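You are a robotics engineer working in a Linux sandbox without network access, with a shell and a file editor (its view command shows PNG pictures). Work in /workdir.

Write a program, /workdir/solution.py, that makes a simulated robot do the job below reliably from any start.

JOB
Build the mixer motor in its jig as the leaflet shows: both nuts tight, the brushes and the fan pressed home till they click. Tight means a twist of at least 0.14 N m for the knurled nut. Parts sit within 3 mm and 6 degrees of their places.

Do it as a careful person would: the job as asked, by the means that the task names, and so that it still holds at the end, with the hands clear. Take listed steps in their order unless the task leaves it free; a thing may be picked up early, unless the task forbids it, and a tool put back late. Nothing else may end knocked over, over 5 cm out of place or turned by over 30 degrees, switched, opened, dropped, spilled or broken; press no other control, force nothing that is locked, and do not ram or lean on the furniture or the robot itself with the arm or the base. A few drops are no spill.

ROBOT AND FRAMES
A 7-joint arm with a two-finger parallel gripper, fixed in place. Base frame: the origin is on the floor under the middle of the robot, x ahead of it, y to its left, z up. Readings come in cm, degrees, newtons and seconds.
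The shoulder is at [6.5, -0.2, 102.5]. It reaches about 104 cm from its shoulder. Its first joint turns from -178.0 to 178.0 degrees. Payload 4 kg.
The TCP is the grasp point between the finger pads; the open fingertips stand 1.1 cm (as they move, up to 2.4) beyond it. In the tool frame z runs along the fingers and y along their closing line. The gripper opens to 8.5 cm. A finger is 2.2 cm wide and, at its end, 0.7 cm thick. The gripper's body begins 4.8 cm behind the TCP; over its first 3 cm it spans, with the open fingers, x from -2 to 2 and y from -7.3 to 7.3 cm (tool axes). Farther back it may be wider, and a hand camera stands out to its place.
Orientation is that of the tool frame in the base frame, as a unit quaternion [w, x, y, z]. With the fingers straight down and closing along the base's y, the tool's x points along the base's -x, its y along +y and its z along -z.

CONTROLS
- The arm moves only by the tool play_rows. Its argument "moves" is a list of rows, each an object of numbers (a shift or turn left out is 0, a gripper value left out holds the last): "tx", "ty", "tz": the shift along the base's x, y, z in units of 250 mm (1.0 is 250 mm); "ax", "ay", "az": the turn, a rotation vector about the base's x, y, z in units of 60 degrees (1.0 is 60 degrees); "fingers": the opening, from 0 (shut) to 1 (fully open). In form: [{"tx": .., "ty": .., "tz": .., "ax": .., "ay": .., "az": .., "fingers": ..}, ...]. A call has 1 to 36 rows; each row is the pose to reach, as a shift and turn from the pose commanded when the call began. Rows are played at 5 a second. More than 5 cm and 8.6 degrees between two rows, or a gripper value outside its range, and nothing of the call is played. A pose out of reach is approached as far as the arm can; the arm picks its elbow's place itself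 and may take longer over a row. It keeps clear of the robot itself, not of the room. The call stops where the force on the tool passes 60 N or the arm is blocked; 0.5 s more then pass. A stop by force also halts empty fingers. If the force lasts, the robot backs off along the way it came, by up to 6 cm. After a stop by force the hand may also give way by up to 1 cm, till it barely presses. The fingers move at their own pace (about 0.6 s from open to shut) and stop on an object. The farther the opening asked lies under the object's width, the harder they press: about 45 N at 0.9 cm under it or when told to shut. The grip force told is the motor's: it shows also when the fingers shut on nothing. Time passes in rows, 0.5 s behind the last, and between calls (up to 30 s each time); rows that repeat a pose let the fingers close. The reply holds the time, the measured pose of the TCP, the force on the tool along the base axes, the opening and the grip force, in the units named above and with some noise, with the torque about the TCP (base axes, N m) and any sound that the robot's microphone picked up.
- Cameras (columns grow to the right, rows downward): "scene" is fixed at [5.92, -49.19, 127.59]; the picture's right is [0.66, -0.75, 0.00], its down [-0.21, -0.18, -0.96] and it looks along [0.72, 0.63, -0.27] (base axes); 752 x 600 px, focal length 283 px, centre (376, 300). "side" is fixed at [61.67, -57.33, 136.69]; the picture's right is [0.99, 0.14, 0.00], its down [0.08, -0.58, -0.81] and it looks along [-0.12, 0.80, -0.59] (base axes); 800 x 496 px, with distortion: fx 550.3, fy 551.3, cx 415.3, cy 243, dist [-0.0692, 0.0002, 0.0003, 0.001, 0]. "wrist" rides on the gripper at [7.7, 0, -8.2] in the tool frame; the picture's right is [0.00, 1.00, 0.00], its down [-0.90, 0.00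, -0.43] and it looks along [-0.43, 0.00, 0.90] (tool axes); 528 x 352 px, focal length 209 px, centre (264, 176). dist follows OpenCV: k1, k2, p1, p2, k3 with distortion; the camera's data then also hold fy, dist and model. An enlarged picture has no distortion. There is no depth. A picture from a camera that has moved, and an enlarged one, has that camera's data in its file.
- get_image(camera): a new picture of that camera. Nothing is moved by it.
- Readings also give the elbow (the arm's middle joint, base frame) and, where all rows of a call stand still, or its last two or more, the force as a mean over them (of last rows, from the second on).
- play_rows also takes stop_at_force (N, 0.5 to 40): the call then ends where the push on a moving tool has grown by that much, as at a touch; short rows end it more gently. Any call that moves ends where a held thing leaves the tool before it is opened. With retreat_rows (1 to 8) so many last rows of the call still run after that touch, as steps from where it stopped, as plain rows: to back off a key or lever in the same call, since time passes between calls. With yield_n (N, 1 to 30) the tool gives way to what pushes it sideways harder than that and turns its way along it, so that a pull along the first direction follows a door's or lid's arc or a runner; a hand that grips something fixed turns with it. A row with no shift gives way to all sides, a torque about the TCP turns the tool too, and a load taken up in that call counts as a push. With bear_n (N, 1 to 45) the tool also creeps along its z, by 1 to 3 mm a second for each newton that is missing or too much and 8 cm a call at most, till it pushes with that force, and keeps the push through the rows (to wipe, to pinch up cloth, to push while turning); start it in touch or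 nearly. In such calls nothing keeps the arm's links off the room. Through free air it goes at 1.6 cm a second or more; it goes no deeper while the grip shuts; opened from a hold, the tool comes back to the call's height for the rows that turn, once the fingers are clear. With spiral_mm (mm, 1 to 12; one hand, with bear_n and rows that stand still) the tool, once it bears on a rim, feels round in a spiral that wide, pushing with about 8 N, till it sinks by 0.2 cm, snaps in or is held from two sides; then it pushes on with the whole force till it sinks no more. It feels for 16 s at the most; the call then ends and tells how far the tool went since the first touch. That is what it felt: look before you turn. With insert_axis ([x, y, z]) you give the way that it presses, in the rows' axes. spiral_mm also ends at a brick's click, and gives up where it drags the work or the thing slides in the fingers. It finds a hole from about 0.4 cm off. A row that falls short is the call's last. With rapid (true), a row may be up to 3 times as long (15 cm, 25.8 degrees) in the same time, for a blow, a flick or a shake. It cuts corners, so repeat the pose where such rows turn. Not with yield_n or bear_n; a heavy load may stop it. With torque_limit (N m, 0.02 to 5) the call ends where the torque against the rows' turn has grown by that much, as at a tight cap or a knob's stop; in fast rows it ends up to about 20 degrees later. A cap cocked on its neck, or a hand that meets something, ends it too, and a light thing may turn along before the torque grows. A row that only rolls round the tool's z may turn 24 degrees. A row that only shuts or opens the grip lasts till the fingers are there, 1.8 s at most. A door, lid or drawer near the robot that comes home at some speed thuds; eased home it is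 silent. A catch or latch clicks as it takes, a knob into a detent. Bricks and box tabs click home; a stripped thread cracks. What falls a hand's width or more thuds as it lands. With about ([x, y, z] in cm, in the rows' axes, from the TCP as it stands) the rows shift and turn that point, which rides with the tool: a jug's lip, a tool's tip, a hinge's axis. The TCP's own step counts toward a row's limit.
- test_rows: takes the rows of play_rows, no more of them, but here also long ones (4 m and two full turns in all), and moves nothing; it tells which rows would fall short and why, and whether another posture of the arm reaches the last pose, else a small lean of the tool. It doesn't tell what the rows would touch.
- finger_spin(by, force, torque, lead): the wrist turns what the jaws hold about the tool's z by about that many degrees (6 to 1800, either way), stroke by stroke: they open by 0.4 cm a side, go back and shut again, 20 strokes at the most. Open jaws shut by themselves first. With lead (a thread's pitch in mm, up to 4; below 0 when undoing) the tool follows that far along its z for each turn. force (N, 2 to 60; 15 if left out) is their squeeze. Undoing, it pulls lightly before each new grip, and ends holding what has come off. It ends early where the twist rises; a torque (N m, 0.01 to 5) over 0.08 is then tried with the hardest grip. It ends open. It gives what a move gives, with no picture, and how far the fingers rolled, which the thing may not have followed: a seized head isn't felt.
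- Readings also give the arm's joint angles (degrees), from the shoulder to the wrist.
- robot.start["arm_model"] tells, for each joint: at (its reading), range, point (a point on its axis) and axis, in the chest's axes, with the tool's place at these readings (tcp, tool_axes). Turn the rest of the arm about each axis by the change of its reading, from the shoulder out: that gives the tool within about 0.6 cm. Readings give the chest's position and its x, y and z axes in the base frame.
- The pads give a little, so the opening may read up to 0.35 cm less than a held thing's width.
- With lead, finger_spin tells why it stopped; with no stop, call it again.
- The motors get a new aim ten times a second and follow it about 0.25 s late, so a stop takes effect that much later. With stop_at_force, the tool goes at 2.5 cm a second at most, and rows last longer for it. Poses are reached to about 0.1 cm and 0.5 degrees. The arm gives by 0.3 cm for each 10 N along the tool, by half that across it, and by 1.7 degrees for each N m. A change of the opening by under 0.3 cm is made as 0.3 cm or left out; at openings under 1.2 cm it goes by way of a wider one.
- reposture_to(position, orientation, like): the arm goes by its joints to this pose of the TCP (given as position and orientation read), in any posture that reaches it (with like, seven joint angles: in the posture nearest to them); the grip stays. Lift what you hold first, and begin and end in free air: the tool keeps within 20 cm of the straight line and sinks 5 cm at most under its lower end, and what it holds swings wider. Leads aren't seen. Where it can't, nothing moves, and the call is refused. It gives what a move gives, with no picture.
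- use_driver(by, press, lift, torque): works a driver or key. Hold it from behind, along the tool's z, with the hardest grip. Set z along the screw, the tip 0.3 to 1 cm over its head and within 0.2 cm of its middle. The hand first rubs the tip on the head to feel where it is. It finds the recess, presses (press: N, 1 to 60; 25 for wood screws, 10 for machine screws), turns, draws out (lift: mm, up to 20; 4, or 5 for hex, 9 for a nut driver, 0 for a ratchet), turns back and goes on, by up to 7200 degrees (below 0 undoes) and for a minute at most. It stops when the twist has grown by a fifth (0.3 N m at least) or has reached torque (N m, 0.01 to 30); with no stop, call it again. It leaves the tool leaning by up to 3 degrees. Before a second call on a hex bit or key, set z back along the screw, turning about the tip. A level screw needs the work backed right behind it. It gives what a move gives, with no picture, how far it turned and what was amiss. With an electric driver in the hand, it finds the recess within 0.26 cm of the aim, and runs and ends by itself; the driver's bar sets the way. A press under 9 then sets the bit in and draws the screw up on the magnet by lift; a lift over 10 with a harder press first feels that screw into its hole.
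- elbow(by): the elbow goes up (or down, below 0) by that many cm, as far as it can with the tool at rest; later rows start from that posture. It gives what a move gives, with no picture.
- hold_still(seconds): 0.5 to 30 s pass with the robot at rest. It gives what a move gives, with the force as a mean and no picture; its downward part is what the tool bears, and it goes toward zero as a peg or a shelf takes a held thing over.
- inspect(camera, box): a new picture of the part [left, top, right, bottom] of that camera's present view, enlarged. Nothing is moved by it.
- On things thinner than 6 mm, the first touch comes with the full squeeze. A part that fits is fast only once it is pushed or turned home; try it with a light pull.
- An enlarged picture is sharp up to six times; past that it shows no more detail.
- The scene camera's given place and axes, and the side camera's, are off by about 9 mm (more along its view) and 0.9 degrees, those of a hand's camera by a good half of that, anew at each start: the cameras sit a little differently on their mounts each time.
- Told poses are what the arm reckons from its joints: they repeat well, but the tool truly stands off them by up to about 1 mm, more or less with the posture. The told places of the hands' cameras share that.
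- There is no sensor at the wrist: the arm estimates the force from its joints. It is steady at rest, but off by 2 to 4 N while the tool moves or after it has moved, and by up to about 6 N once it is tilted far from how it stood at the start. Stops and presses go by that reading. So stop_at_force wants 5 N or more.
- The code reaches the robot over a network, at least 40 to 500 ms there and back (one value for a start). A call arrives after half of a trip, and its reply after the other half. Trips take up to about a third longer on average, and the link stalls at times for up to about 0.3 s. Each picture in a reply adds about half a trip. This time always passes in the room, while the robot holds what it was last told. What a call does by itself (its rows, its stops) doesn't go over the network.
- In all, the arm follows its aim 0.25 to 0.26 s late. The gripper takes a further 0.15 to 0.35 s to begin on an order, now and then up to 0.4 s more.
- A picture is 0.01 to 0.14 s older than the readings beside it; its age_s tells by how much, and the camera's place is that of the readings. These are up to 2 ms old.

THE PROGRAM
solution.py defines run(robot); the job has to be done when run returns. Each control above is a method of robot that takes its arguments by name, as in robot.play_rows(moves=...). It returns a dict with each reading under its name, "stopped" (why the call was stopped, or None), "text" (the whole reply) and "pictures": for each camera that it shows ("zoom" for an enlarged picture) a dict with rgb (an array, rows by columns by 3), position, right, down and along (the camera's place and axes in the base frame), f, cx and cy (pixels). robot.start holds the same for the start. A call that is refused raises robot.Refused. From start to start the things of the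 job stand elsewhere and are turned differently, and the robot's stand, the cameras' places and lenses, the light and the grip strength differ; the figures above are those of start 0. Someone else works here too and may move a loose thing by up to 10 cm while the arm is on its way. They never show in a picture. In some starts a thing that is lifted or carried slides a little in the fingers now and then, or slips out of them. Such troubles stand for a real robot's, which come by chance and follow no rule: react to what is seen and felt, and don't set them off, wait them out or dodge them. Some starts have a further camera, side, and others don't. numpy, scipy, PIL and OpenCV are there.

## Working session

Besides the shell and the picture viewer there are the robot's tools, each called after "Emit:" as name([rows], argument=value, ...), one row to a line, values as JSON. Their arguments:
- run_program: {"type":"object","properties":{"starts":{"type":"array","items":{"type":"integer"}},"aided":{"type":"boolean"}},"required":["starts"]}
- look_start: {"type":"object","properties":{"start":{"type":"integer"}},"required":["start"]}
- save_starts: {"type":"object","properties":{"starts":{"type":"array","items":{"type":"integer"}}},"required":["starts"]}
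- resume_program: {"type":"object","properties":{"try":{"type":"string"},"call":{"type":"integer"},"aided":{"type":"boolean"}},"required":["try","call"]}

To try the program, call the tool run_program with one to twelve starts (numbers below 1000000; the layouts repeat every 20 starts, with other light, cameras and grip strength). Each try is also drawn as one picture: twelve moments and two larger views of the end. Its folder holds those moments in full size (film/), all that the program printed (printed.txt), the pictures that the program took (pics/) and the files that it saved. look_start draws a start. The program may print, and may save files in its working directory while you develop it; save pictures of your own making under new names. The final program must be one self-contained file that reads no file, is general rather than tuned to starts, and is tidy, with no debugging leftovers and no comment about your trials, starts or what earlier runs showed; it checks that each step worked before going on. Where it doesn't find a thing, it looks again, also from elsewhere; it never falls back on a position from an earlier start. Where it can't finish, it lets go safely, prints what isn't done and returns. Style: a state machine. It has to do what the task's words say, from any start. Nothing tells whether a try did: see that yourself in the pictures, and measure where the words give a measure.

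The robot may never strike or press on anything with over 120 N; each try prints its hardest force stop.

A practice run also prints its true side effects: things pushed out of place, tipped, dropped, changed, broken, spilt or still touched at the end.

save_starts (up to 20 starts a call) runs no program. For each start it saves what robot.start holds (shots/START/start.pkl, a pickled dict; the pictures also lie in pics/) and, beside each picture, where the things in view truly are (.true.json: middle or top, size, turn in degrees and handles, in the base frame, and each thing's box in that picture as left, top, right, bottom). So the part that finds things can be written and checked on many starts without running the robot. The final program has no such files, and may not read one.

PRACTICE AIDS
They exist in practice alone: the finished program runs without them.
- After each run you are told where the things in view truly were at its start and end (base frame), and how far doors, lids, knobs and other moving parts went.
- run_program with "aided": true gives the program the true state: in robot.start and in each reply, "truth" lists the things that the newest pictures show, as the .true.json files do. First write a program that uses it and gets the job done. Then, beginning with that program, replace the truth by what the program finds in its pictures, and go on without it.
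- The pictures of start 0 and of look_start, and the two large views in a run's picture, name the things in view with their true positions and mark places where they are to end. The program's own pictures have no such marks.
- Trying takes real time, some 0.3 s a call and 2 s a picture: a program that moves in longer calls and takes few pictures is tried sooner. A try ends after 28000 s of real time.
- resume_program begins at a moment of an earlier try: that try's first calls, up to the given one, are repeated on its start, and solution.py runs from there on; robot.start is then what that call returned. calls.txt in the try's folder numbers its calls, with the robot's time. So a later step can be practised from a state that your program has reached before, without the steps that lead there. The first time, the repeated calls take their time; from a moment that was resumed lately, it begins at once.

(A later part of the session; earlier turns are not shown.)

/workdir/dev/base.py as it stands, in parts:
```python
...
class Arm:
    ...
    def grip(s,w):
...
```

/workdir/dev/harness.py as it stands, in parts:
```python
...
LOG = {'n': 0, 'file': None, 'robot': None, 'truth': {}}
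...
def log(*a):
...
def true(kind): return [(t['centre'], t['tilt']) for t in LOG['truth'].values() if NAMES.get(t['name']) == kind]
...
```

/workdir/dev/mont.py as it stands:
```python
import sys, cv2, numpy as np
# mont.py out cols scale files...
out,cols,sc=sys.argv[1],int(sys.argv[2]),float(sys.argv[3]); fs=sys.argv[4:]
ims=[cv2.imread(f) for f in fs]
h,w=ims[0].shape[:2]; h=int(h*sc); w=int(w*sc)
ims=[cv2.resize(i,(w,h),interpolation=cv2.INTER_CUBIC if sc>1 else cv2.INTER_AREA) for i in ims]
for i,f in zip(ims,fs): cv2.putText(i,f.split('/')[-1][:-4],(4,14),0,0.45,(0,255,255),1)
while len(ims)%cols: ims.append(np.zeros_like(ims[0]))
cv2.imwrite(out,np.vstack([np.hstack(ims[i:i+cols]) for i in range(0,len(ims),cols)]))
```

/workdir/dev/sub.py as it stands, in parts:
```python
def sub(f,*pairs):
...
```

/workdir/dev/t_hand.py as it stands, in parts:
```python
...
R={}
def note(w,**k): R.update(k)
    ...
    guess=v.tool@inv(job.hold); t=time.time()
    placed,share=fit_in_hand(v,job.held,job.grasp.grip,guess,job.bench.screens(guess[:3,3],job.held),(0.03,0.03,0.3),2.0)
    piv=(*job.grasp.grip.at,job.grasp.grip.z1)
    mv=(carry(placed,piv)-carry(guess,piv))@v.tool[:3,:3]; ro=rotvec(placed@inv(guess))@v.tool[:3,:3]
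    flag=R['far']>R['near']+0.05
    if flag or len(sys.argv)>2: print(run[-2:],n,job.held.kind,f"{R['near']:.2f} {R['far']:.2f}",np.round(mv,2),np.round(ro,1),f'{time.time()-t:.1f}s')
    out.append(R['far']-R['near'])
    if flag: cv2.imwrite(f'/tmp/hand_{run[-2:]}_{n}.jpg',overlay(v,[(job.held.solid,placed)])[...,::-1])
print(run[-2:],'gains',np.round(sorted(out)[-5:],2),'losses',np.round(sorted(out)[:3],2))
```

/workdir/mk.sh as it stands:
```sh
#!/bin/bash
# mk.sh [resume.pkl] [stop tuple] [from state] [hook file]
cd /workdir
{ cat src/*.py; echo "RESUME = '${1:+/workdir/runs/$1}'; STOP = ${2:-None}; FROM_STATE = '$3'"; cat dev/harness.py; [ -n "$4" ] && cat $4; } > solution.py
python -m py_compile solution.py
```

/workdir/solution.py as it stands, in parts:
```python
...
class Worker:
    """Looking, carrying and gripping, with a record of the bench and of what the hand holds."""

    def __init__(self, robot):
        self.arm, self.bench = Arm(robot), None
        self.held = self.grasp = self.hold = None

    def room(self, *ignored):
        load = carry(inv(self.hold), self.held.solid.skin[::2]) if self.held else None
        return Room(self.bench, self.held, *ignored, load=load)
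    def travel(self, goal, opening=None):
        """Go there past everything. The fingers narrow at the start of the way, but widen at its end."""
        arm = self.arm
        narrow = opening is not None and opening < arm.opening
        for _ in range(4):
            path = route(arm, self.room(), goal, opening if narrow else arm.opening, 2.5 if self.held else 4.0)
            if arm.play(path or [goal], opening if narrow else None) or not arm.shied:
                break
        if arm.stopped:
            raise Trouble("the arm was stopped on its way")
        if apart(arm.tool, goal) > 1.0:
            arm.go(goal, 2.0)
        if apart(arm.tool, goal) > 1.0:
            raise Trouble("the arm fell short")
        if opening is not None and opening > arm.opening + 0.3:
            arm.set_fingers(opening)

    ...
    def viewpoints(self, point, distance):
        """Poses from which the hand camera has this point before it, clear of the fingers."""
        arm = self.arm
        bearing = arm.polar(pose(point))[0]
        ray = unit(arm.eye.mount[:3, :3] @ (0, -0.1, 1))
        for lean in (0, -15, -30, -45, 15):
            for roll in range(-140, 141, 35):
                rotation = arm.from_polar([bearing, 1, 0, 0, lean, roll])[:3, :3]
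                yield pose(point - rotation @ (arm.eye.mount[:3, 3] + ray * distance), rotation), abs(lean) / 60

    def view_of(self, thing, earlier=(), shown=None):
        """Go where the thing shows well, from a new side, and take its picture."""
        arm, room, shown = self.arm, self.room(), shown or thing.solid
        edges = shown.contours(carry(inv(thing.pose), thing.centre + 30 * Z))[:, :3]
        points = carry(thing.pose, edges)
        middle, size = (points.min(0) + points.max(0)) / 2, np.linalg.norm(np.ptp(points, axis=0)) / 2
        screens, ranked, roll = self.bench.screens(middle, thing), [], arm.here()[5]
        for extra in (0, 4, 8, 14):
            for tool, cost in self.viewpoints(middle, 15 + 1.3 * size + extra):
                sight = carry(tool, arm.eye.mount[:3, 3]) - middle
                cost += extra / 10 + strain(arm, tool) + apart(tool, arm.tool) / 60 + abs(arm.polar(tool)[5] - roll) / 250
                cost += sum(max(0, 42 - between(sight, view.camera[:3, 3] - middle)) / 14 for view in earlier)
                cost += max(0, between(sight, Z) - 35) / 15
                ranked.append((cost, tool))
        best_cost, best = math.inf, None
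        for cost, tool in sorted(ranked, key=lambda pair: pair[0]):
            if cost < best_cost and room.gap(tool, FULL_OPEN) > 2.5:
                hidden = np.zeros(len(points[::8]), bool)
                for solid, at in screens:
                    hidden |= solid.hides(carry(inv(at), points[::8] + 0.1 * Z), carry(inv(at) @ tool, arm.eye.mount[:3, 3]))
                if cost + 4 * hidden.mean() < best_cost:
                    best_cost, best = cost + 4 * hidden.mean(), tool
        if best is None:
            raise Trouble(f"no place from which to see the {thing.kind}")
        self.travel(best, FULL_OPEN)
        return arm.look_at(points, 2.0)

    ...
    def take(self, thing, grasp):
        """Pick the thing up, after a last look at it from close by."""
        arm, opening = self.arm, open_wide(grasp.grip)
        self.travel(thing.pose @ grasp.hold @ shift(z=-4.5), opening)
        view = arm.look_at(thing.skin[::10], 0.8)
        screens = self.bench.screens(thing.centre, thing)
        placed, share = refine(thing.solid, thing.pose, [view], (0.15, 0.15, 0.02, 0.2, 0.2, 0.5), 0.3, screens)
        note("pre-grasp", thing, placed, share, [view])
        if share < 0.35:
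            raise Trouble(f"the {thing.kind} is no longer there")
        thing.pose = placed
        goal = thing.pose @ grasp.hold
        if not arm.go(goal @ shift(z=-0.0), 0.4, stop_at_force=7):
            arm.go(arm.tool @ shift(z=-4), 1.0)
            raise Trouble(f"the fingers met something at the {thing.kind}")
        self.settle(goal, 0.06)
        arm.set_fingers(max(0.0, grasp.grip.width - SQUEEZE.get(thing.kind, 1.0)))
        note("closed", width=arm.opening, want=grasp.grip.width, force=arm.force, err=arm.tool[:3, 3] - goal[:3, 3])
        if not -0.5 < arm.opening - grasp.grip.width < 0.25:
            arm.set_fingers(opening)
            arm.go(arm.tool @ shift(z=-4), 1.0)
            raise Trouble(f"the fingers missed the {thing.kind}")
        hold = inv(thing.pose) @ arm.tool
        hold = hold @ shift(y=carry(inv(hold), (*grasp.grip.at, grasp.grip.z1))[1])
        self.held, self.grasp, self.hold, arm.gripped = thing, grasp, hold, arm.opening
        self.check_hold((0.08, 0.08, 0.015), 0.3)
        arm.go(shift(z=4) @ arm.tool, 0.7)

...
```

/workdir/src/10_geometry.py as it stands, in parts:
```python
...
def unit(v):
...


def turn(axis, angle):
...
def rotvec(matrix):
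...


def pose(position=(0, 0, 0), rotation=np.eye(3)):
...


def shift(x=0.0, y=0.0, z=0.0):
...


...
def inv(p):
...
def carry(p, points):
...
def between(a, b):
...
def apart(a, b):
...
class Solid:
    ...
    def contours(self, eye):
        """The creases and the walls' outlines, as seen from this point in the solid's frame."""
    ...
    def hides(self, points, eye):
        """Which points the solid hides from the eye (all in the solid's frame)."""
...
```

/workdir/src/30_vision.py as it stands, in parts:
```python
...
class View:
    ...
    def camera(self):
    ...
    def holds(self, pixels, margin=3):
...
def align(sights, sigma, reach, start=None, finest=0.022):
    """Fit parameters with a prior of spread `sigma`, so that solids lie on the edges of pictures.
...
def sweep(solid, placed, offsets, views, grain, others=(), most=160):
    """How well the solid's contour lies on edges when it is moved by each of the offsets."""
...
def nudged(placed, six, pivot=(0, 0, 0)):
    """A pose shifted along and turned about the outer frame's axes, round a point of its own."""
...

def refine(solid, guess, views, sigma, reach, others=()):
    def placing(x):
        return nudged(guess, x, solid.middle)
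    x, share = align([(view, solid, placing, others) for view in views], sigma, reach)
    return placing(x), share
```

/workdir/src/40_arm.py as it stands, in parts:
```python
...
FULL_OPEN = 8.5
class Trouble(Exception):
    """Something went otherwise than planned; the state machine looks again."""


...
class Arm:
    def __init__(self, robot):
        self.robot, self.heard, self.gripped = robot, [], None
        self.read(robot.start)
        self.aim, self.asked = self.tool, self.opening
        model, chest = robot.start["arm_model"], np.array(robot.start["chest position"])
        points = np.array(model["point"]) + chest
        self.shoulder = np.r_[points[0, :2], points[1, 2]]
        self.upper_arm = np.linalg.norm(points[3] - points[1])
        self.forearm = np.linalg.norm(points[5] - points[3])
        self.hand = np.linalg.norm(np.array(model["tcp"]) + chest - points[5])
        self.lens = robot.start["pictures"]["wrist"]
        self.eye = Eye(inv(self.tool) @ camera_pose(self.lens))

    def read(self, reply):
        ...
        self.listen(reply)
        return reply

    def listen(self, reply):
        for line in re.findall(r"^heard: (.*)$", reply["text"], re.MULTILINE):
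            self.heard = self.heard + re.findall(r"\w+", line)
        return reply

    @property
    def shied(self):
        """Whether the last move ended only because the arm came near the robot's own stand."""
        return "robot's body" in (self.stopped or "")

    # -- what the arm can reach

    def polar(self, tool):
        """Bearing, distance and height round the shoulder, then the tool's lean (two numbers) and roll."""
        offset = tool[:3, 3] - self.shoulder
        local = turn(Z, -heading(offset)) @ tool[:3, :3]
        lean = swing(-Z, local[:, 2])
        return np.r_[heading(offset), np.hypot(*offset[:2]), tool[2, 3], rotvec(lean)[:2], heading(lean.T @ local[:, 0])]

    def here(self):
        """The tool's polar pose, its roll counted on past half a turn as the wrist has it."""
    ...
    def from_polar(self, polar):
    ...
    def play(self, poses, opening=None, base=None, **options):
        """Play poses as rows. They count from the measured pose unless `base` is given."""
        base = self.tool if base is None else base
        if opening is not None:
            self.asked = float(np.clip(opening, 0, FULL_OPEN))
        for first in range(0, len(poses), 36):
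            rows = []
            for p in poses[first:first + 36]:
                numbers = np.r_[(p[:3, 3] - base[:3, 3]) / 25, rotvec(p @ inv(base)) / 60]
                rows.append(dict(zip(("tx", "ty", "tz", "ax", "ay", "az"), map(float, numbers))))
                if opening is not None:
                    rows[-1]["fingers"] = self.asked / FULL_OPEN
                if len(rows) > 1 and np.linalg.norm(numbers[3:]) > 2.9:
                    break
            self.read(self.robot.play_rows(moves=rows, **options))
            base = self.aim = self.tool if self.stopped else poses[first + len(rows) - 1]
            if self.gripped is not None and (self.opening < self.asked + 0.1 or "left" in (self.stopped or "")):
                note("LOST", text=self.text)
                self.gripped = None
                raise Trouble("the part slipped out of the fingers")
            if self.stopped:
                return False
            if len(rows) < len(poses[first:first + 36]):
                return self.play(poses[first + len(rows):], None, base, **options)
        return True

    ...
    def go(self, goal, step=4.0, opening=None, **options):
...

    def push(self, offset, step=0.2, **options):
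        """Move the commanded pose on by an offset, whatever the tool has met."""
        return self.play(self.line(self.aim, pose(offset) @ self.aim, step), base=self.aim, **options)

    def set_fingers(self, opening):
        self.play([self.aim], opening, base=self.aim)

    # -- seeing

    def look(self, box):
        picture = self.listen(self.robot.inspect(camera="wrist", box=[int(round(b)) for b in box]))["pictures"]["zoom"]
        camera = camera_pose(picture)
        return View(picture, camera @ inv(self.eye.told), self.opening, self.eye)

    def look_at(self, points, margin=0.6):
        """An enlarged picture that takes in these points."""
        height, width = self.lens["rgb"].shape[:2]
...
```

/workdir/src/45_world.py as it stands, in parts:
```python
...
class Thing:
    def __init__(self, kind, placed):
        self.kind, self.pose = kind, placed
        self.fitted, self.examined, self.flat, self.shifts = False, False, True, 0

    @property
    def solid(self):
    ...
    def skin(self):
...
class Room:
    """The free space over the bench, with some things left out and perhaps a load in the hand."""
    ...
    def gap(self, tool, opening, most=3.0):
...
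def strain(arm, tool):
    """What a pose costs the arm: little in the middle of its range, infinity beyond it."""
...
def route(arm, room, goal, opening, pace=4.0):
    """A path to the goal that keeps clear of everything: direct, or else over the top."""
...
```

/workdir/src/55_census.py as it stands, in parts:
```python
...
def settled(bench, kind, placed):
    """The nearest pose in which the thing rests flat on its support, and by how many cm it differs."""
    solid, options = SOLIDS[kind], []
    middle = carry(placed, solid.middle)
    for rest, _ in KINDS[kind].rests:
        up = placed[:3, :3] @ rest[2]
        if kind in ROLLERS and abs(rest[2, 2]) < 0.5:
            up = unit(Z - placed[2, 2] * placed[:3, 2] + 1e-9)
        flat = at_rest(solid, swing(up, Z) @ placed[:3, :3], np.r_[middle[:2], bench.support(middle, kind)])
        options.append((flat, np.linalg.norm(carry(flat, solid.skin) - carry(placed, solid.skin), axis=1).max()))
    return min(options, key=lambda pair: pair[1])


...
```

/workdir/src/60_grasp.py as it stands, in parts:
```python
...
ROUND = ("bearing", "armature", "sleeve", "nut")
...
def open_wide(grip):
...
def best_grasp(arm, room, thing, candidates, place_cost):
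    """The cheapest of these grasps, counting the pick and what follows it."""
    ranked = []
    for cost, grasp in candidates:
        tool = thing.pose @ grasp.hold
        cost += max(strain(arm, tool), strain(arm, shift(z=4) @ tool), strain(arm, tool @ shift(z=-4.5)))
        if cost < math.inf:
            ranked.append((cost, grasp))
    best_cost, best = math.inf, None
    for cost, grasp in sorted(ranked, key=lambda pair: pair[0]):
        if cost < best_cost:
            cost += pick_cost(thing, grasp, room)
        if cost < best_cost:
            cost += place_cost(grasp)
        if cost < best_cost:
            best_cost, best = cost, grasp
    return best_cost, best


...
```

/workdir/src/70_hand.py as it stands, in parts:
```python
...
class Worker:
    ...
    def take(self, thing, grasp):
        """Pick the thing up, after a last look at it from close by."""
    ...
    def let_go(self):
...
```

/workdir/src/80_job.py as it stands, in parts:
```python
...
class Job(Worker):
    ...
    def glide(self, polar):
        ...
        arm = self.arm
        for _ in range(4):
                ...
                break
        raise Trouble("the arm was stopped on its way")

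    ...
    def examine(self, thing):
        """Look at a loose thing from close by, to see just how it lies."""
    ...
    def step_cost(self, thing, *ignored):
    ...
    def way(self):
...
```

```bash
cd /workdir && grep -h HEARD runs/04[0-2]*/log.txt | sed 's/^\[[0-9]*\] //' | sort | uniq -c | sort -rn | head; grep -h "spun" runs/042_start41/log.txt | cut -c1-330 | head -4; ./lg 042 41 410 432 "^$" 140 | tail -8; ./lg 042 41 575 640 "anchor\|in hand" 130 | tail -22; python - <<'E'
import pickle; print(pickle.load(open('/workdir/shots/0/start.pkl','rb'))['arm_model']['range'])
E
```

```text
      9 HEARD ['heard: snap']
[430] spun short=0.40 width=3.08 text=8, 0.1]
[431] spun short=0.19 width=3.04 text=, -0.03]
[432] spun short=0.16 width=2.96 text=.4, 9.7, 79.9, -5.0, 65.7, -83.0]
[465] spun short=0.43 width=2.96 text= -0.02]
[432] STOP finger_spin the twist at the wrist rose to the torque asked for
[432] spun short=0.16 width=2.96 text=.4, 9.7, 79.9, -5.0, 65.7, -83.0]
elbow: [16.79, 22.62, 136.32]
chest position: [-0.02, -0.01, 102.47]
chest axes: [[1.0, 0.0, 0.0], [0.0, 1.0, 0.0], [0.0, 0.0, 1.0]]
fingers rolled: 476.0
strokes: 5
stopped: the twist at the wrist rose to the torque asked for
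[582] verified brush share 0.56 at [37.63 44.55 85.95] moved [0.07 0.01 0.03] rot [-0.27 -0.16 -0.11] TRUE [37.6, 44.5, 86.0] tilt
[582] == choose fan t=2030
[587] located fan share 0.79 at [53.33 46.98 72.71] moved [-0.14 0.07 0.2] rot [-0. -0. 29.86] TRUE [53.3, 47.0, 72.8] tilt 0 flat
[587] grasp kind=fan staging=False pitch=0 hold=[0. 0. 2.32] polar=[44.78 66.68 74.23 -0. -0. 0.]
[589] pre-grasp fan share 0.84 at [53.34 46.96 72.72] moved [0.01 -0.02 0.] rot [-0.03 -0.03 0.03] 
[594] closed width=4.96 want=5.00 force=[-1.5 -4.6 -0.5] err=[-0.04 0.02 0.06]
[597] placing cost=0.01 drop=0 polar=[55.22 51.45 92.33 0.08 0.39 51.14]
[605] aimed errs=[0.09 0.18 0.07 0.06 0.04]
[608] inserted short=0.20 force=[-1.9 -1.1 1.1] off=[-0. 0.04 0.2] sound=[]
[608] == fan fan t=2066
[608] push short=0.20 off=[0. -0.04 0.] force=[-1.9 -1.1 1.1] sound=[]
[609] push short=0.19 off=[-0.02 -0.06 0.] force=[-2.1 -1.6 5.6] sound=[]
[610] push short=0.19 off=[0.02 -0.04 0.] force=[-1.9 -1.3 8.8] sound=[]
[611] push short=0.18 off=[-0.02 -0.03 0.] force=[-2.9 -1.5 11.6] sound=[]
[612] push short=0.17 off=[-0.02 -0.04 0.] force=[-2.4 -1.9 16.4] sound=[]
[613] push short=0.17 off=[-0.04 -0.06 0.] force=[-3.2 -2.8 19.8] sound=[]
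[614] push short=0.13 off=[-0.07 -0.08 -0.] force=[-3.5 -3.4 23.6] sound=[]
[615] push short=0.11 off=[-0.1 -0.1 -0.] force=[-2.7 -2.9 26.2] sound=[]
[616] HEARD ['heard: snap']
[616] push short=0.02 off=[0. -0.05 0.] force=[-2.4 -2.1 30.6] sound=['heard: snap']
[625] verified fan share 0.73 at [35.31 42.32 90.85] moved [0.02 0.05 0.13] rot [0.16 -0.35 0.82] TRUE [35.2, 42.3, 90.9] tilt 0 l
[625] == choose fan t=2116
[[-175.0, 175.0], [-126.0, 126.0], [-175.0, 175.0], [2.0, 145.0], [-175.0, 175.0], [-117.0, 117.0], [-175.0, 175.0]]
```

```bash
cd /workdir && ls runs/042_start42/s029* && cat > /tmp/hook.py <<'E'
def hook(job, state):
    arm = job.arm
    def T(w):
        LOG['truth'].clear(); r = arm.read(arm.robot.hold_still(seconds=0.5)); log(w, true('armature'), r['clock'], 'grip', r['grip_force'], arm.opening, arm.force, arm.torque)
    thing, grasp = job.chosen
    T('before')
    for k in range(3):
        job.take(thing, grasp); T('lifted')
        arm.robot.hold_still(seconds=3); T('3 s')
        arm.go(shift(z=3) @ arm.tool, 0.7); T('up')
        arm.robot.hold_still(seconds=5); T('5 s')
        arm.go(shift(z=-6.7) @ arm.tool, 0.5); T('down')
        job.let_go(); arm.go(arm.tool @ shift(z=-4.5), 0.8)
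        job.part = thing; job.examine(thing); cost, grasp = job.step_cost(thing); log(cost, grasp.pitch, grasp.hold[:3,3])
    return None
E
./mk.sh 042_start42/s0298_4_pick.pkl None "" /tmp/hook.py
```

```text
runs/042_start42/s0293_4_choose.pkl
runs/042_start42/s0298_4_pick.pkl
runs/042_start42/s0298_4_plan.pkl
```

Emit:
resume_program(try="runs/042_start42", call=298, aided=true)

```text
start 42: the program ran to its end; ended at 738 s after 73 calls; force stops 0; side effects: none; picture: runs/043_start42/film.png
truly, at the start (base frame, cm): lower bracket middle [8.2, 80.3, 80.3], turned -126.0 degrees; sealed bearing middle [44.1, 33.1, 73.7], turned -34.0 degrees; mixer armature middle [30.6, 62.4, 73.8], turned -123.0 degrees; air baffle middle [2.5, 67.0, 72.8], turned -34.0 degrees; field coil middle [19.9, 60.4, 75.6], turned 147.0 degrees; upper bracket middle [48.3, 54.6, 73.7], turned -106.0 degrees; sealed bearing middle [49.1, 29.8, 73.7], turned -34.0 degrees; spacer sleeve middle [47.8, 26.2, 74.9], turned 175.0 degrees; spacer sleeve middle [26.1, 40.5, 72.6], turned -44.0 degrees; knurled nut middle [39.6, 50.5, 72.8], turned -28.0 degrees; carbon brush middle [51.3, 40.3, 72.7], turned -22.0 degrees; knurled nut middle [21.4, 44.7, 72.8], turned 73.0 degrees; carbon brush middle [58.5, 34.2, 72.7], turned -47.0 degrees; cooling fan middle [66.4, 33.2, 72.8], turned 58.0 degrees; parts board middle [47.1, 26.9, 73.0], turned -34.0 degrees; drilled block middle [14.7, 71.3, 73.2], turned -45.0 degrees
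truly, at the end (base frame, cm): lower bracket middle [31.6, 45.8, 81.3], turned 135.0 degrees; sealed bearing middle [31.6, 45.9, 75.1], turned -14.0 degrees; mixer armature middle [30.8, 62.8, 73.8], turned -121.0 degrees; air baffle middle [31.6, 45.8, 77.5], turned -45.0 degrees; field coil middle [31.6, 45.9, 80.9], turned 135.0 degrees; upper bracket middle [48.3, 54.6, 73.7], turned -106.0 degrees; sealed bearing middle [49.1, 29.8, 73.7], turned -34.0 degrees; spacer sleeve middle [47.8, 26.2, 74.9], turned 175.0 degrees; spacer sleeve middle [26.1, 40.5, 72.6], turned -44.0 degrees; knurled nut middle [39.6, 50.5, 72.8], turned -28.0 degrees; carbon brush middle [51.3, 40.3, 72.7], turned -22.0 degrees; knurled nut middle [21.4, 44.7, 72.8], turned 73.0 degrees; carbon brush middle [58.5, 34.2, 72.7], turned -47.0 degrees; cooling fan middle [66.4, 33.2, 72.8], turned 58.0 degrees; drilled block middle [14.7, 71.3, 73.2], turned -45.0 degrees; leaflet middle [64.7, 70.8, 85.3], turned -37.0 degrees
done 4 None
```

```bash
cd /workdir && ./lg 043 42 0 9999 "closed\|pre-grasp\|located" 150
```

```text
[299] MOVED sealed bearing [49.1, 29.8, 73.7] 0 from (31.6, 45.9, 75.1) tcp [25.68, 55.16, 89.5]
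[299] MOVED spacer sleeve [26.1, 40.5, 72.6] 90 from (47.8, 26.2, 74.9) tcp [25.68, 55.16, 89.5]
[299] MOVED knurled nut [21.4, 44.7, 72.8] 0 from (39.6, 50.5, 72.8) tcp [25.68, 55.16, 89.5]
[299] MOVED carbon brush [58.5, 34.2, 72.7] 90 from (51.3, 40.3, 72.7) tcp [25.68, 55.16, 89.5]
[299] before [([30.6, 62.4, 73.8], 90)] 571.6 grip 0.0 8.53 [0.8 0.4 0.2] [0.06 0.11 0.25]
[304] in hand armature share 0.52 at [30.46 62.62 73.75] moved [0.04 0.03 -0.02] rot [0.18 0.12 0.24] x=[0.05 0.03 -0. -0.2 0.09 -0.]
[306] MOVED sealed bearing [49.1, 29.8, 73.7] 0 from (31.6, 45.9, 75.1) tcp [26.33, 64.6, 79.32]
[306] MOVED spacer sleeve [26.1, 40.5, 72.6] 90 from (47.8, 26.2, 74.9) tcp [26.33, 64.6, 79.32]
[306] MOVED knurled nut [21.4, 44.7, 72.8] 0 from (39.6, 50.5, 72.8) tcp [26.33, 64.6, 79.32]
[306] MOVED carbon brush [58.5, 34.2, 72.7] 90 from (51.3, 40.3, 72.7) tcp [26.33, 64.6, 79.32]
[306] lifted [([30.6, 63.0, 76.3], 63)] 584.0 grip 45.5 2.37 [-0.8 1.9 -0.8] [-0.14 0.03 0.08]
[308] MOVED sealed bearing [49.1, 29.8, 73.7] 0 from (31.6, 45.9, 75.1) tcp [26.33, 64.6, 79.32]
[308] MOVED spacer sleeve [26.1, 40.5, 72.6] 90 from (47.8, 26.2, 74.9) tcp [26.33, 64.6, 79.32]
[308] MOVED knurled nut [21.4, 44.7, 72.8] 0 from (39.6, 50.5, 72.8) tcp [26.33, 64.6, 79.32]
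[308] MOVED carbon brush [58.5, 34.2, 72.7] 90 from (51.3, 40.3, 72.7) tcp [26.33, 64.6, 79.32]
[308] 3 s [([30.6, 63.0, 76.3], 63)] 589.4 grip 45.2 2.37 [-0.9 1.9 -0.8] [-0.14 0.04 0.08]
[310] MOVED sealed bearing [49.1, 29.8, 73.7] 0 from (31.6, 45.9, 75.1) tcp [26.28, 64.63, 82.31]
[310] MOVED spacer sleeve [26.1, 40.5, 72.6] 90 from (47.8, 26.2, 74.9) tcp [26.28, 64.63, 82.31]
[310] MOVED knurled nut [21.4, 44.7, 72.8] 0 from (39.6, 50.5, 72.8) tcp [26.28, 64.63, 82.31]
[310] MOVED carbon brush [58.5, 34.2, 72.7] 90 from (51.3, 40.3, 72.7) tcp [26.28, 64.63, 82.31]
[310] up [([30.4, 63.2, 79.0], 57)] 592.7 grip 45.3 2.37 [-0.1 1.6 -4.2] [-0.14 0.06 0.13]
[312] MOVED sealed bearing [49.1, 29.8, 73.7] 0 from (31.6, 45.9, 75.1) tcp [26.28, 64.63, 82.31]
[312] MOVED spacer sleeve [26.1, 40.5, 72.6] 90 from (47.8, 26.2, 74.9) tcp [26.28, 64.63, 82.31]
[312] MOVED knurled nut [21.4, 44.7, 72.8] 0 from (39.6, 50.5, 72.8) tcp [26.28, 64.63, 82.31]
[312] MOVED carbon brush [58.5, 34.2, 72.7] 90 from (51.3, 40.3, 72.7) tcp [26.28, 64.63, 82.31]
[312] 5 s [([30.4, 63.2, 79.0], 57)] 600.0 grip 45.5 2.37 [-0.2 1.7 -4.2] [-0.17 0.04 0.13]
[314] MOVED sealed bearing [49.1, 29.8, 73.7] 0 from (31.6, 45.9, 75.1) tcp [26.29, 64.69, 75.75]
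[314] MOVED spacer sleeve [26.1, 40.5, 72.6] 90 from (47.8, 26.2, 74.9) tcp [26.29, 64.69, 75.75]
[314] MOVED knurled nut [21.4, 44.7, 72.8] 0 from (39.6, 50.5, 72.8) tcp [26.29, 64.69, 75.75]
[314] MOVED carbon brush [58.5, 34.2, 72.7] 90 from (51.3, 40.3, 72.7) tcp [26.29, 64.69, 75.75]
[314] down [([30.7, 62.6, 74.1], 86)] 605.0 grip 46.1 2.37 [0.2 0.5 3.9] [0.01 0.09 0.59]
[322] 3.3916513876219785 60 [-1.2559002 0.95711904 13.41165823]
[329] in hand armature share 0.55 at [30.62 63.03 73.75] moved [0.06 0.01 -0.] rot [-0.02 0.13 0.09] x=[0.08 0.02 -0. 0.05 0.06 -0.]
[331] MOVED sealed bearing [49.1, 29.8, 73.7] 0 from (31.6, 45.9, 75.1) tcp [26.4, 64.86, 79.25]
[331] MOVED spacer sleeve [26.1, 40.5, 72.6] 90 from (47.8, 26.2, 74.9) tcp [26.4, 64.86, 79.25]
[331] MOVED knurled nut [21.4, 44.7, 72.8] 0 from (39.6, 50.5, 72.8) tcp [26.4, 64.86, 79.25]
[331] MOVED carbon brush [58.5, 34.2, 72.7] 90 from (51.3, 40.3, 72.7) tcp [26.4, 64.86, 79.25]
[331] lifted [([30.8, 62.8, 77.8], 90)] 643.4 grip 47.5 2.37 [0.7 1.5 -2.5] [-0.12 0.3 0.19]
[333] MOVED sealed bearing [49.1, 29.8, 73.7] 0 from (31.6, 45.9, 75.1) tcp [26.4, 64.86, 79.25]
[333] MOVED spacer sleeve [26.1, 40.5, 72.6] 90 from (47.8, 26.2, 74.9) tcp [26.4, 64.86, 79.25]
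[333] MOVED knurled nut [21.4, 44.7, 72.8] 0 from (39.6, 50.5, 72.8) tcp [26.4, 64.86, 79.25]
[333] MOVED carbon brush [58.5, 34.2, 72.7] 90 from (51.3, 40.3, 72.7) tcp [26.4, 64.86, 79.25]
[333] 3 s [([30.8, 62.8, 77.8], 90)] 648.8 grip 47.3 2.37 [0.7 1.5 -2.6] [-0.14 0.3 0.18]
[335] MOVED sealed bearing [49.1, 29.8, 73.7] 0 from (31.6, 45.9, 75.1) tcp [26.39, 64.78, 82.23]
[335] MOVED spacer sleeve [26.1, 40.5, 72.6] 90 from (47.8, 26.2, 74.9) tcp [26.39, 64.78, 82.23]
[335] MOVED knurled nut [21.4, 44.7, 72.8] 0 from (39.6, 50.5, 72.8) tcp [26.39, 64.78, 82.23]
[335] MOVED carbon brush [58.5, 34.2, 72.7] 90 from (51.3, 40.3, 72.7) tcp [26.39, 64.78, 82.23]
[335] up [([30.8, 62.7, 80.7], 90)] 652.8 grip 46.9 2.37 [1.4 0.8 -2.4] [0.09 0.42 0.26]
[337] MOVED sealed bearing [49.1, 29.8, 73.7] 0 from (31.6, 45.9, 75.1) tcp [26.39, 64.78, 82.23]
[337] MOVED spacer sleeve [26.1, 40.5, 72.6] 90 from (47.8, 26.2, 74.9) tcp [26.39, 64.78, 82.23]
[337] MOVED knurled nut [21.4, 44.7, 72.8] 0 from (39.6, 50.5, 72.8) tcp [26.39, 64.78, 82.23]
[337] MOVED carbon brush [58.5, 34.2, 72.7] 90 from (51.3, 40.3, 72.7) tcp [26.39, 64.78, 82.23]
[337] 5 s [([30.8, 62.7, 80.7], 89)] 660.1 grip 47.2 2.37 [1.5 0.8 -2.4] [0.09 0.43 0.29]
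[339] MOVED sealed bearing [49.1, 29.8, 73.7] 0 from (31.6, 45.9, 75.1) tcp [26.36, 64.8, 75.5]
[339] MOVED spacer sleeve [26.1, 40.5, 72.6] 90 from (47.8, 26.2, 74.9) tcp [26.36, 64.8, 75.5]
[339] MOVED knurled nut [21.4, 44.7, 72.8] 0 from (39.6, 50.5, 72.8) tcp [26.36, 64.8, 75.5]
[339] MOVED carbon brush [58.5, 34.2, 72.7] 90 from (51.3, 40.3, 72.7) tcp [26.36, 64.8, 75.5]
[339] down [([30.8, 62.7, 74.0], 89)] 665.2 grip 46.8 2.37 [0.2 1.5 -2.1] [-0.09 0.31 0.29]
[347] 3.3818475326282122 60 [-1.12231019 1.10494032 13.40929886]
[353] in hand armature share 0.52 at [30.57 62.96 73.76] moved [0. 0.02 -0.] rot [0.08 0.07 0.1] x=[0.03 0.04 -0.01 -0.11 0.04 -0.]
[355] MOVED sealed bearing [49.1, 29.8, 73.7] 0 from (31.6, 45.9, 75.1) tcp [26.35, 64.85, 79.29]
[355] MOVED spacer sleeve [26.1, 40.5, 72.6] 90 from (47.8, 26.2, 74.9) tcp [26.35, 64.85, 79.29]
[355] MOVED knurled nut [21.4, 44.7, 72.8] 0 from (39.6, 50.5, 72.8) tcp [26.35, 64.85, 79.29]
[355] MOVED carbon brush [58.5, 34.2, 72.7] 90 from (51.3, 40.3, 72.7) tcp [26.35, 64.85, 79.29]
[355] lifted [([30.8, 62.7, 77.8], 90)] 701.1 grip 46.8 2.37 [1.3 0.5 -3.6] [-0.01 0.32 0.17]
[357] MOVED sealed bearing [49.1, 29.8, 73.7] 0 from (31.6, 45.9, 75.1) tcp [26.35, 64.86, 79.3]
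[357] MOVED spacer sleeve [26.1, 40.5, 72.6] 90 from (47.8, 26.2, 74.9) tcp [26.35, 64.86, 79.3]
[357] MOVED knurled nut [21.4, 44.7, 72.8] 0 from (39.6, 50.5, 72.8) tcp [26.35, 64.86, 79.3]
[357] MOVED carbon brush [58.5, 34.2, 72.7] 90 from (51.3, 40.3, 72.7) tcp [26.35, 64.86, 79.3]
[357] 3 s [([30.8, 62.7, 77.8], 90)] 706.4 grip 45.6 2.37 [1.2 0.5 -3.6] [0. 0.32 0.18]
[359] MOVED sealed bearing [49.1, 29.8, 73.7] 0 from (31.6, 45.9, 75.1) tcp [26.4, 64.85, 82.24]
[359] MOVED spacer sleeve [26.1, 40.5, 72.6] 90 from (47.8, 26.2, 74.9) tcp [26.4, 64.85, 82.24]
[359] MOVED knurled nut [21.4, 44.7, 72.8] 0 from (39.6, 50.5, 72.8) tcp [26.4, 64.85, 82.24]
[359] MOVED carbon brush [58.5, 34.2, 72.7] 90 from (51.3, 40.3, 72.7) tcp [26.4, 64.85, 82.24]
[359] up [([30.8, 62.8, 80.7], 90)] 709.6 grip 45.8 2.37 [0.6 0.4 -2.6] [-0.04 0.33 0.31]
[361] MOVED sealed bearing [49.1, 29.8, 73.7] 0 from (31.6, 45.9, 75.1) tcp [26.4, 64.85, 82.24]
[361] MOVED spacer sleeve [26.1, 40.5, 72.6] 90 from (47.8, 26.2, 74.9) tcp [26.4, 64.85, 82.24]
[361] MOVED knurled nut [21.4, 44.7, 72.8] 0 from (39.6, 50.5, 72.8) tcp [26.4, 64.85, 82.24]
[361] MOVED carbon brush [58.5, 34.2, 72.7] 90 from (51.3, 40.3, 72.7) tcp [26.4, 64.85, 82.24]
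[361] 5 s [([30.8, 62.8, 80.7], 90)] 716.9 grip 46.1 2.37 [0.6 0.5 -2.6] [-0.04 0.33 0.3]
[363] MOVED sealed bearing [49.1, 29.8, 73.7] 0 from (31.6, 45.9, 75.1) tcp [26.4, 64.88, 75.57]
[363] MOVED spacer sleeve [26.1, 40.5, 72.6] 90 from (47.8, 26.2, 74.9) tcp [26.4, 64.88, 75.57]
[363] MOVED knurled nut [21.4, 44.7, 72.8] 0 from (39.6, 50.5, 72.8) tcp [26.4, 64.88, 75.57]
[363] MOVED carbon brush [58.5, 34.2, 72.7] 90 from (51.3, 40.3, 72.7) tcp [26.4, 64.88, 75.57]
[363] down [([30.8, 62.8, 74.1], 90)] 722.2 grip 45.6 2.37 [0.3 1. -2.3] [-0.04 0.41 0.27]
[371] 3.4110772519590387 60 [-0.88239072 1.31183124 13.4127823]
```

```bash
cd /workdir && cp -r src /tmp/src_042 && cat > src/70_hand.py <<'E'


# ---------------------------------------------------------------- the hand at work

SQUEEZE = {"air baffle": 0.6, "fan": 0.9}       # how far under a thing's width the fingers are told to go, if not 1 cm


def fit_in_hand(view, thing, grip, guess, screens, spread):
    """The pose of a held thing, and the share of its contour found.

    One picture tells distances poorly, so the plainest account that fits is taken: the thing lies
    within `spread` of the guess, or has sunk and turned in the fingers, or has slid any way.
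    """
    axes, pivot = view.tool[:3, :3], (*grip.at, (grip.z0 + grip.z1) / 2)
    span = np.arange(-20, 21) * 0.11
    offsets = np.array([(x, 0, z) for x in span for z in span]) @ axes.T
    doubts = 0.06 * np.hypot(offsets[:, 0], offsets[:, 1]) + np.where(offsets[:, 2] > 0, 0.06, -0.02) * offsets[:, 2]

    def placing(x):
        """For a shift, then turns about the closing line, the thing's axis and the tool's x."""
        return nudged(guess, np.r_[x[:3], rotvec(turn(axes[:, 1], x[3]) @ turn(guess[:3, 2], x[4]) @ turn(axes[:, 0], x[5]))], pivot)

    def scan(pitches, rolls):
        turns = [np.array([0, 0, 0, pitch, roll, 0.0]) for pitch in pitches for roll in rolls]
        scores = np.array([sweep(thing.solid, placing(x), offsets, [view], 0.11, screens) - doubts for x in turns])
        best, offset = np.unravel_index(scores.argmax(), scores.shape)
        return np.r_[offsets[offset], turns[best][3:]]

    step = float(np.clip(18 / thing.solid.size, 2.0, 8))
    slid = scan(np.arange(-round(45 / step), round(45 / step) + 1) * step, [0])
    if thing.kind not in ROUND:
        slid = scan([slid[3]], np.arange(-5, 6) * 2.5)
        slid = scan(slid[3] + np.arange(-3, 4) * step, [slid[4]])
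    fits = []
    for start, sigma, margin in ((None, (*spread, 1), 0), (slid, (0.04, 0.04, 2, 20, 6), 0.06), (slid, (2, 2, 2, 20, 6), 0.16)):
        x, share = align([(view, thing.solid, placing, screens)], (*sigma, 0.4), 0.3, start)
        fits.append((share - margin, placing(x), share))
    note("hand fit", shares=[fit[2] for fit in fits])
    return max(fits, key=lambda fit: fit[0])[1:]


class Worker:
    """Looking, carrying and gripping, with a record of the bench and of what the hand holds."""

    def __init__(self, robot):
        self.arm, self.bench = Arm(robot), None
        self.held = self.grasp = self.hold = self.origin = None
        self.unsure = False

    def room(self, *ignored):
        load = carry(inv(self.hold), self.held.solid.skin[::2]) if self.held else None
        return Room(self.bench, self.held, *ignored, load=load)

    # -- moving

    def approach(self, goal, opening=None):
        """Follow a free way toward the goal. Returns whether the tool got there."""
        arm = self.arm
        for _ in range(4):
            path = route(arm, self.room(), goal, opening or arm.opening, 2.5 if self.held else 4.0)
            if arm.play(path or [goal], opening) or not arm.shied:
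                break
        if arm.stopped and not arm.shied:
            raise Trouble("the arm was stopped on its way")
        if 1.0 < apart(arm.tool, goal) < 4.0:
            arm.go(goal, 2.0)
        return apart(arm.tool, goal) < 1.0 and np.linalg.norm(rotvec(goal @ inv(arm.tool))) < 5

    def rise(self):
        """Go up into the free air, and take the arm's usual posture there if it has lost it."""
        arm = self.arm
        bearing, roll = arm.here()[[0, 5]]
        arrived = self.approach(arm.from_polar([bearing, 45, arm.shoulder[2] + 8, 0, 0, np.clip(roll, -140, 140)]))
        if (arm.twisted or not arrived) and arm.tool[2, 3] > arm.shoulder[2]:
            arm.reposture([bearing, 45, arm.shoulder[2] + 8, 0, 0, 0])

    def travel(self, goal, opening=None):
        """Go there past everything. The fingers narrow at the start of the way, but widen at its end."""
        arm = self.arm
        narrow = opening if opening is not None and opening < arm.opening else None
        if arm.twisted or not self.approach(goal, narrow):
            self.rise()
            if not self.approach(goal, narrow):
                raise Trouble("the arm fell short")
        if opening is not None and opening > arm.opening + 0.3:
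            arm.set_fingers(opening)

    def edge_on(self, goal, pace, force=7):
        """Go straight on toward the goal until the tool is really held up. Returns whether it got there."""
        arm = self.arm
        for _ in range(8):
            before = apart(arm.tool, goal)
            if arm.go(goal, pace, stop_at_force=force):
                return True
            if before - apart(arm.tool, goal) < 0.07:
                break
        return False

    # -- looking

    def viewpoints(self, point, distance):
        """Poses from which the hand camera has this point before it, clear of the fingers."""
        arm = self.arm
        bearing = arm.polar(pose(point))[0]
        ray = unit(arm.eye.mount[:3, :3] @ (0, -0.1, 1))
        for lean in (0, -15, -30, -45, 15):
            for roll in range(-140, 141, 35):
                rotation = arm.from_polar([bearing, 1, 0, 0, lean, roll])[:3, :3]
                yield pose(point - rotation @ (arm.eye.mount[:3, 3] + ray * distance), rotation), abs(lean) / 60

    def view_of(self, thing, earlier, margin):
        """Go where the thing shows well, from a new side, and take its picture."""
        arm, room = self.arm, self.room()
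        points = carry(thing.pose, thing.solid.contours(carry(inv(thing.pose), thing.centre + 30 * Z))[:, :3])
        middle, size = (points.min(0) + points.max(0)) / 2, np.linalg.norm(np.ptp(points, axis=0)) / 2
        screens, ranked, roll = self.bench.screens(middle, thing), [], arm.here()[5]
        for extra in (0, 4, 8, 14):
            for tool, cost in self.viewpoints(middle, 12.4 + 1.3 * (size + margin) + extra):
                sight = carry(tool, arm.eye.mount[:3, 3]) - middle
                cost += extra / 10 + strain(arm, tool) + apart(tool, arm.tool) / 60 + abs(arm.polar(tool)[5] - roll) / 250
                cost += sum(max(0, 42 - between(sight, view.camera[:3, 3] - middle)) / 14 for view in earlier)
                cost += max(0, between(sight, Z) - 35) / 15
                ranked.append((cost, tool))
        best_cost, best = math.inf, None
        for cost, tool in sorted(ranked, key=lambda pair: pair[0]):
            if cost < best_cost and room.gap(tool, FULL_OPEN) > 2.5:
                hidden = np.zeros(len(points[::8]), bool)
                for solid, at in screens:
                    hidden |= solid.hides(carry(inv(at), points[::8] + 0.1 * Z), carry(inv(at) @ tool, arm.eye.mount[:3, 3]))
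                if cost + 4 * hidden.mean() < best_cost:
                    best_cost, best = cost + 4 * hidden.mean(), tool
        if best is None:
            raise Trouble(f"there is no place from which to see the {thing.kind}")
        self.travel(best, FULL_OPEN)
        return arm.look_at(points, margin)

    def views_of(self, thing, margin=2.0):
        first = self.view_of(thing, [], margin)
        return [first, self.view_of(thing, [first], margin)]

    # -- gripping

    def take(self, thing, grasp):
        """Pick the thing up, after a last look at it from close by."""
        arm, opening = self.arm, open_wide(grasp.grip)
        thing.tried.append(thing.pose @ grasp.hold)
        self.travel(thing.pose @ grasp.hold @ shift(z=-4.5), opening)
        view = arm.look_at(thing.skin[::10], 0.8)
        screens = self.bench.screens(thing.centre, thing)
        placed, share = refine(thing.solid, thing.pose, [view], (0.15, 0.15, 0.02, 0.2, 0.2, 0.5), 0.3, screens)
        note("pre-grasp", thing, placed, share, [view])
        if share < 0.33:
            raise Trouble(f"the {thing.kind} is no longer there")
        thing.pose = placed
        goal = thing.pose @ grasp.hold
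        if not self.edge_on(goal, 0.4):
            arm.go(arm.tool @ shift(z=-4), 1.0)
            raise Trouble(f"the fingers met something at the {thing.kind}")
        for _ in range(3):
            if apart(goal, arm.tool) > 0.06:
                arm.go(goal, 0.5)
        arm.set_fingers(max(0.0, grasp.grip.width - SQUEEZE.get(thing.kind, 1.0)))
        note("closed", width=arm.opening, want=grasp.grip.width, force=arm.force, err=arm.tool[:3, 3] - goal[:3, 3])
        if not -0.5 < arm.opening - grasp.grip.width < 0.25:
            arm.set_fingers(opening)
            arm.go(arm.tool @ shift(z=-4), 1.0)
            raise Trouble(f"the fingers missed the {thing.kind}")
        hold = inv(thing.pose) @ arm.tool
        hold = hold @ shift(y=carry(inv(hold), (*grasp.grip.at, grasp.grip.z1))[1])
        self.held, self.grasp, self.hold, self.unsure = thing, grasp, hold, False
        arm.gripping, thing.tried = True, []
        self.check_hold((0.08, 0.08, 0.015, 0.3))
        self.origin = thing.pose
        arm.go(shift(z=4) @ arm.tool, 0.7)

    def check_hold(self, spread=(0.03, 0.03, 0.3, 2.0), least=0.0):
        """See how the thing lies in the fingers, and record that if it has moved by `least`. Returns whether it has slid."""
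        arm, thing, before = self.arm, self.held, self.hold
        notable = 0.1 + 0.025 * thing.solid.size
        for _ in range(2):
            view = arm.look_at(carry(arm.tool @ inv(self.hold), thing.solid.skin[::10]), 1.0)
            guess = view.tool @ inv(self.hold)
            placed, share = fit_in_hand(view, thing, self.grasp.grip, guess, self.bench.screens(guess[:3, 3], thing), spread)
            moved = farthest(thing.solid, guess, placed)
            note("in hand", thing, placed, share, [view], by=moved, slid=(inv(view.tool) @ placed @ self.hold)[:3, 3], turn=rotvec(inv(view.tool) @ placed @ self.hold))
            if share > 0.3 and moved > least * notable:
                self.hold = inv(placed) @ view.tool
            if moved < 0.6:
                break
        thing.pose = arm.tool @ inv(self.hold)
        swung = between(self.hold[2, :3], self.grasp.hold[2, :3]) > (4 if thing.kind == "armature" else 20)
        self.unsure = share < 0.3 or swung
        slid = farthest(thing.solid, inv(before), inv(self.hold)) > notable
        if slid or self.unsure:
            note("SLID", kind=thing.kind, by=farthest(thing.solid, inv(before), inv(self.hold)), unsure=self.unsure)
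        return slid

    def let_go(self):
        arm, thing, width = self.arm, self.held, self.grasp.grip.width
        thing.pose, arm.gripping = arm.tool @ inv(self.hold), False
        self.held = self.grasp = self.hold = None
        arm.set_fingers(min(FULL_OPEN, width + 0.8))
E
python - <<'E'
exec(open('/workdir/dev/sub.py').read())
sub('/workdir/src/40_arm.py',
('''    """Something went otherwise than planned; the state machine looks again."""
''','''    """Something went otherwise than planned. `remedy` is the state that deals with it."""

    def __init__(self, what, remedy="recover"):
        super().__init__(what)
        self.remedy = remedy
'''),
("self.robot, self.heard, self.gripped = robot, [], None","self.robot, self.heard, self.gripping = robot, [], False"),
('''    # -- what the arm can reach
''','''    @property
    def twisted(self):
        """Whether the wrist has gone over into its mirrored posture, in which it soon meets its limits."""
        return self.joints[5] < 0 and abs(self.joints[4]) > 95

    # -- what the arm can reach
'''),
('''            if self.gripped is not None and (self.opening < self.asked + 0.1 or "left" in (self.stopped or "")):
                note("LOST", text=self.text)
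                self.gripped = None
                raise Trouble("the part slipped out of the fingers")
''','''            if self.gripping and (self.opening < self.asked + 0.1 or "left" in (self.stopped or "")):
                note("LOST", width=self.opening, asked=self.asked, at=self.tool[:3, 3], text=self.stopped, heard=self.heard)
                self.gripping = False
                raise Trouble("the part slipped out of the fingers", "slipped")
'''),
('''    # -- seeing
''','''    def reposture(self, polar):
        """Go there by the joints, into the usual posture: elbow up, wrist unturned."""
        goal = self.from_polar(polar)
        x, y, z, w = Rotation.from_matrix(goal[:3, :3]).as_quat().tolist()
        self.read(self.robot.reposture_to(position=goal[:3, 3].tolist(), orientation=[w, x, y, z],
                                          like=[float(polar[0]), 10, 0, 90, 0, 80, float(polar[5])]))
        note("REPOSTURE", joints=self.joints)
        self.aim = self.tool

    # -- seeing
'''))
sub('/workdir/src/45_world.py',
("        self.fitted, self.examined, self.flat, self.shifts = False, False, True, 0\n","        self.fitted, self.examined, self.flat, self.shifts = False, False, True, 0\n        self.tried = []         # poses of the tool from which picking it up has failed\n"))
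sub('/workdir/src/30_vision.py',
('''def refine(''','''def farthest(solid, a, b):
    """How far any point of a solid moves from one pose to the other."""
    return float(np.linalg.norm(carry(a, solid.skin) - carry(b, solid.skin), axis=1).max())


def refine('''))
sub('/workdir/src/55_census.py',
("options.append((flat, np.linalg.norm(carry(flat, solid.skin) - carry(placed, solid.skin), axis=1).max()))","options.append((flat, farthest(solid, flat, placed)))"))
sub('/workdir/src/60_grasp.py',
('''        if cost < math.inf:
            ranked''','''        cost += sum(1.5 for tried in thing.tried if apart(tried, tool) < 1.5 and np.trace(tried[:3, :3].T @ tool[:3, :3]) > 2.9)
        if cost < math.inf:
            ranked'''))
sub('/workdir/dev/t_hand.py',
("(0.03,0.03,0.3),2.0)","(0.03,0.03,0.3,2.0))"),
("flag=R['far']>R['near']+0.05","S=R['shares']; flag=share!=S[0]"),
('''f"{R['near']:.2f} {R['far']:.2f}"''',"np.round(S,2)"),
("out.append(R['far']-R['near'])","out.append((S[1]-S[0],S[2]-S[0]))"),
("np.round(sorted(out)[-5:],2),'losses',np.round(sorted(out)[:3],2)","np.round(np.sort(out,0)[-4:].T,2).tolist()"))
E
rm -f /tmp/hand_*; for s in 30 31 32 33 34 35 41 42; do OMP_NUM_THREADS=1 python dev/t_hand.py 042_start$s > /tmp/th_$s.txt 2>&1 & done; wait; tail -qn 6 /tmp/th_*.txt; python dev/mont.py /tmp/m1.png 2 0.9 /tmp/hand_42_*.jpg
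```

```text
30 165 air baffle [0.43 0.56 0.56] [-0.01  0.01 -0.02] [-0.  -0.2  4.2] 3.2s
30 gains [[0.0, 0.01, 0.01, 0.12], [0.0, 0.0, 0.0, 0.13]]
31 577 brush [0.65 0.8  0.8 ] [0.05 0.01 0.1 ] [-0.  -4.3  0.1] 0.3s
31 687 brush [0.64 0.7  0.73] [ 0.04 -0.01  0.09] [-0.  -3.   0.2] 0.3s
31 gains [[0.04, 0.04, 0.06, 0.15], [0.08, 0.09, 0.1, 0.15]]
32 616 brush [0.64 0.73 0.76] [ 0.06 -0.01 -0.05] [ 0.  -4.1 -0. ] 0.3s
32 667 brush [0.73 0.86 0.86] [ 0.06  0.   -0.02] [ 0.  -4.6 -0.1] 0.3s
32 gains [[0.01, 0.02, 0.09, 0.12], [0.08, 0.09, 0.12, 0.13]]
33 203 field coil [0.33 0.6  0.6 ] [ 0.03 -0.    0.61] [ 0.3 -2.   0.5] 2.6s
33 gains [[0.0, 0.0, 0.0, 0.27], [-0.0, -0.0, 0.0, 0.27]]
34 361 upper bracket [0.22 0.52 0.52] [0.01 0.   0.99] [ 0.1 -0.2 -0.3] 1.0s
34 gains [[0.01, 0.01, 0.01, 0.31], [0.07, 0.11, 0.12, 0.31]]
35 gains [[-0.01, -0.0, 0.0, 0.0], [-0.02, 0.0, 0.0, 0.0]]
41 gains [[0.01, 0.01, 0.01, 0.03], [0.05, 0.06, 0.06, 0.1]]
42 308 armature [0.23 0.42 0.48] [-0.22  0.   -0.33] [-0.2 12.9 -0.1] 2.6s
42 311 armature [0.14 0.4  0.55] [-0.56 -0.09 -0.46] [-0.2 25.7  0. ] 3.2s
42 gains [[0.02, 0.02, 0.19, 0.26], [0.03, 0.04, 0.25, 0.41]]
```

```bash
cd /workdir && python dev/mont.py /tmp/m1.png 3 0.9 /tmp/hand_42_*.jpg /tmp/hand_31_577.jpg runs/042_start31/n0577_inhand.jpg /tmp/hand_32_667.jpg runs/042_start32/n0667_inhand.jpg
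```

```text
(no output)
```

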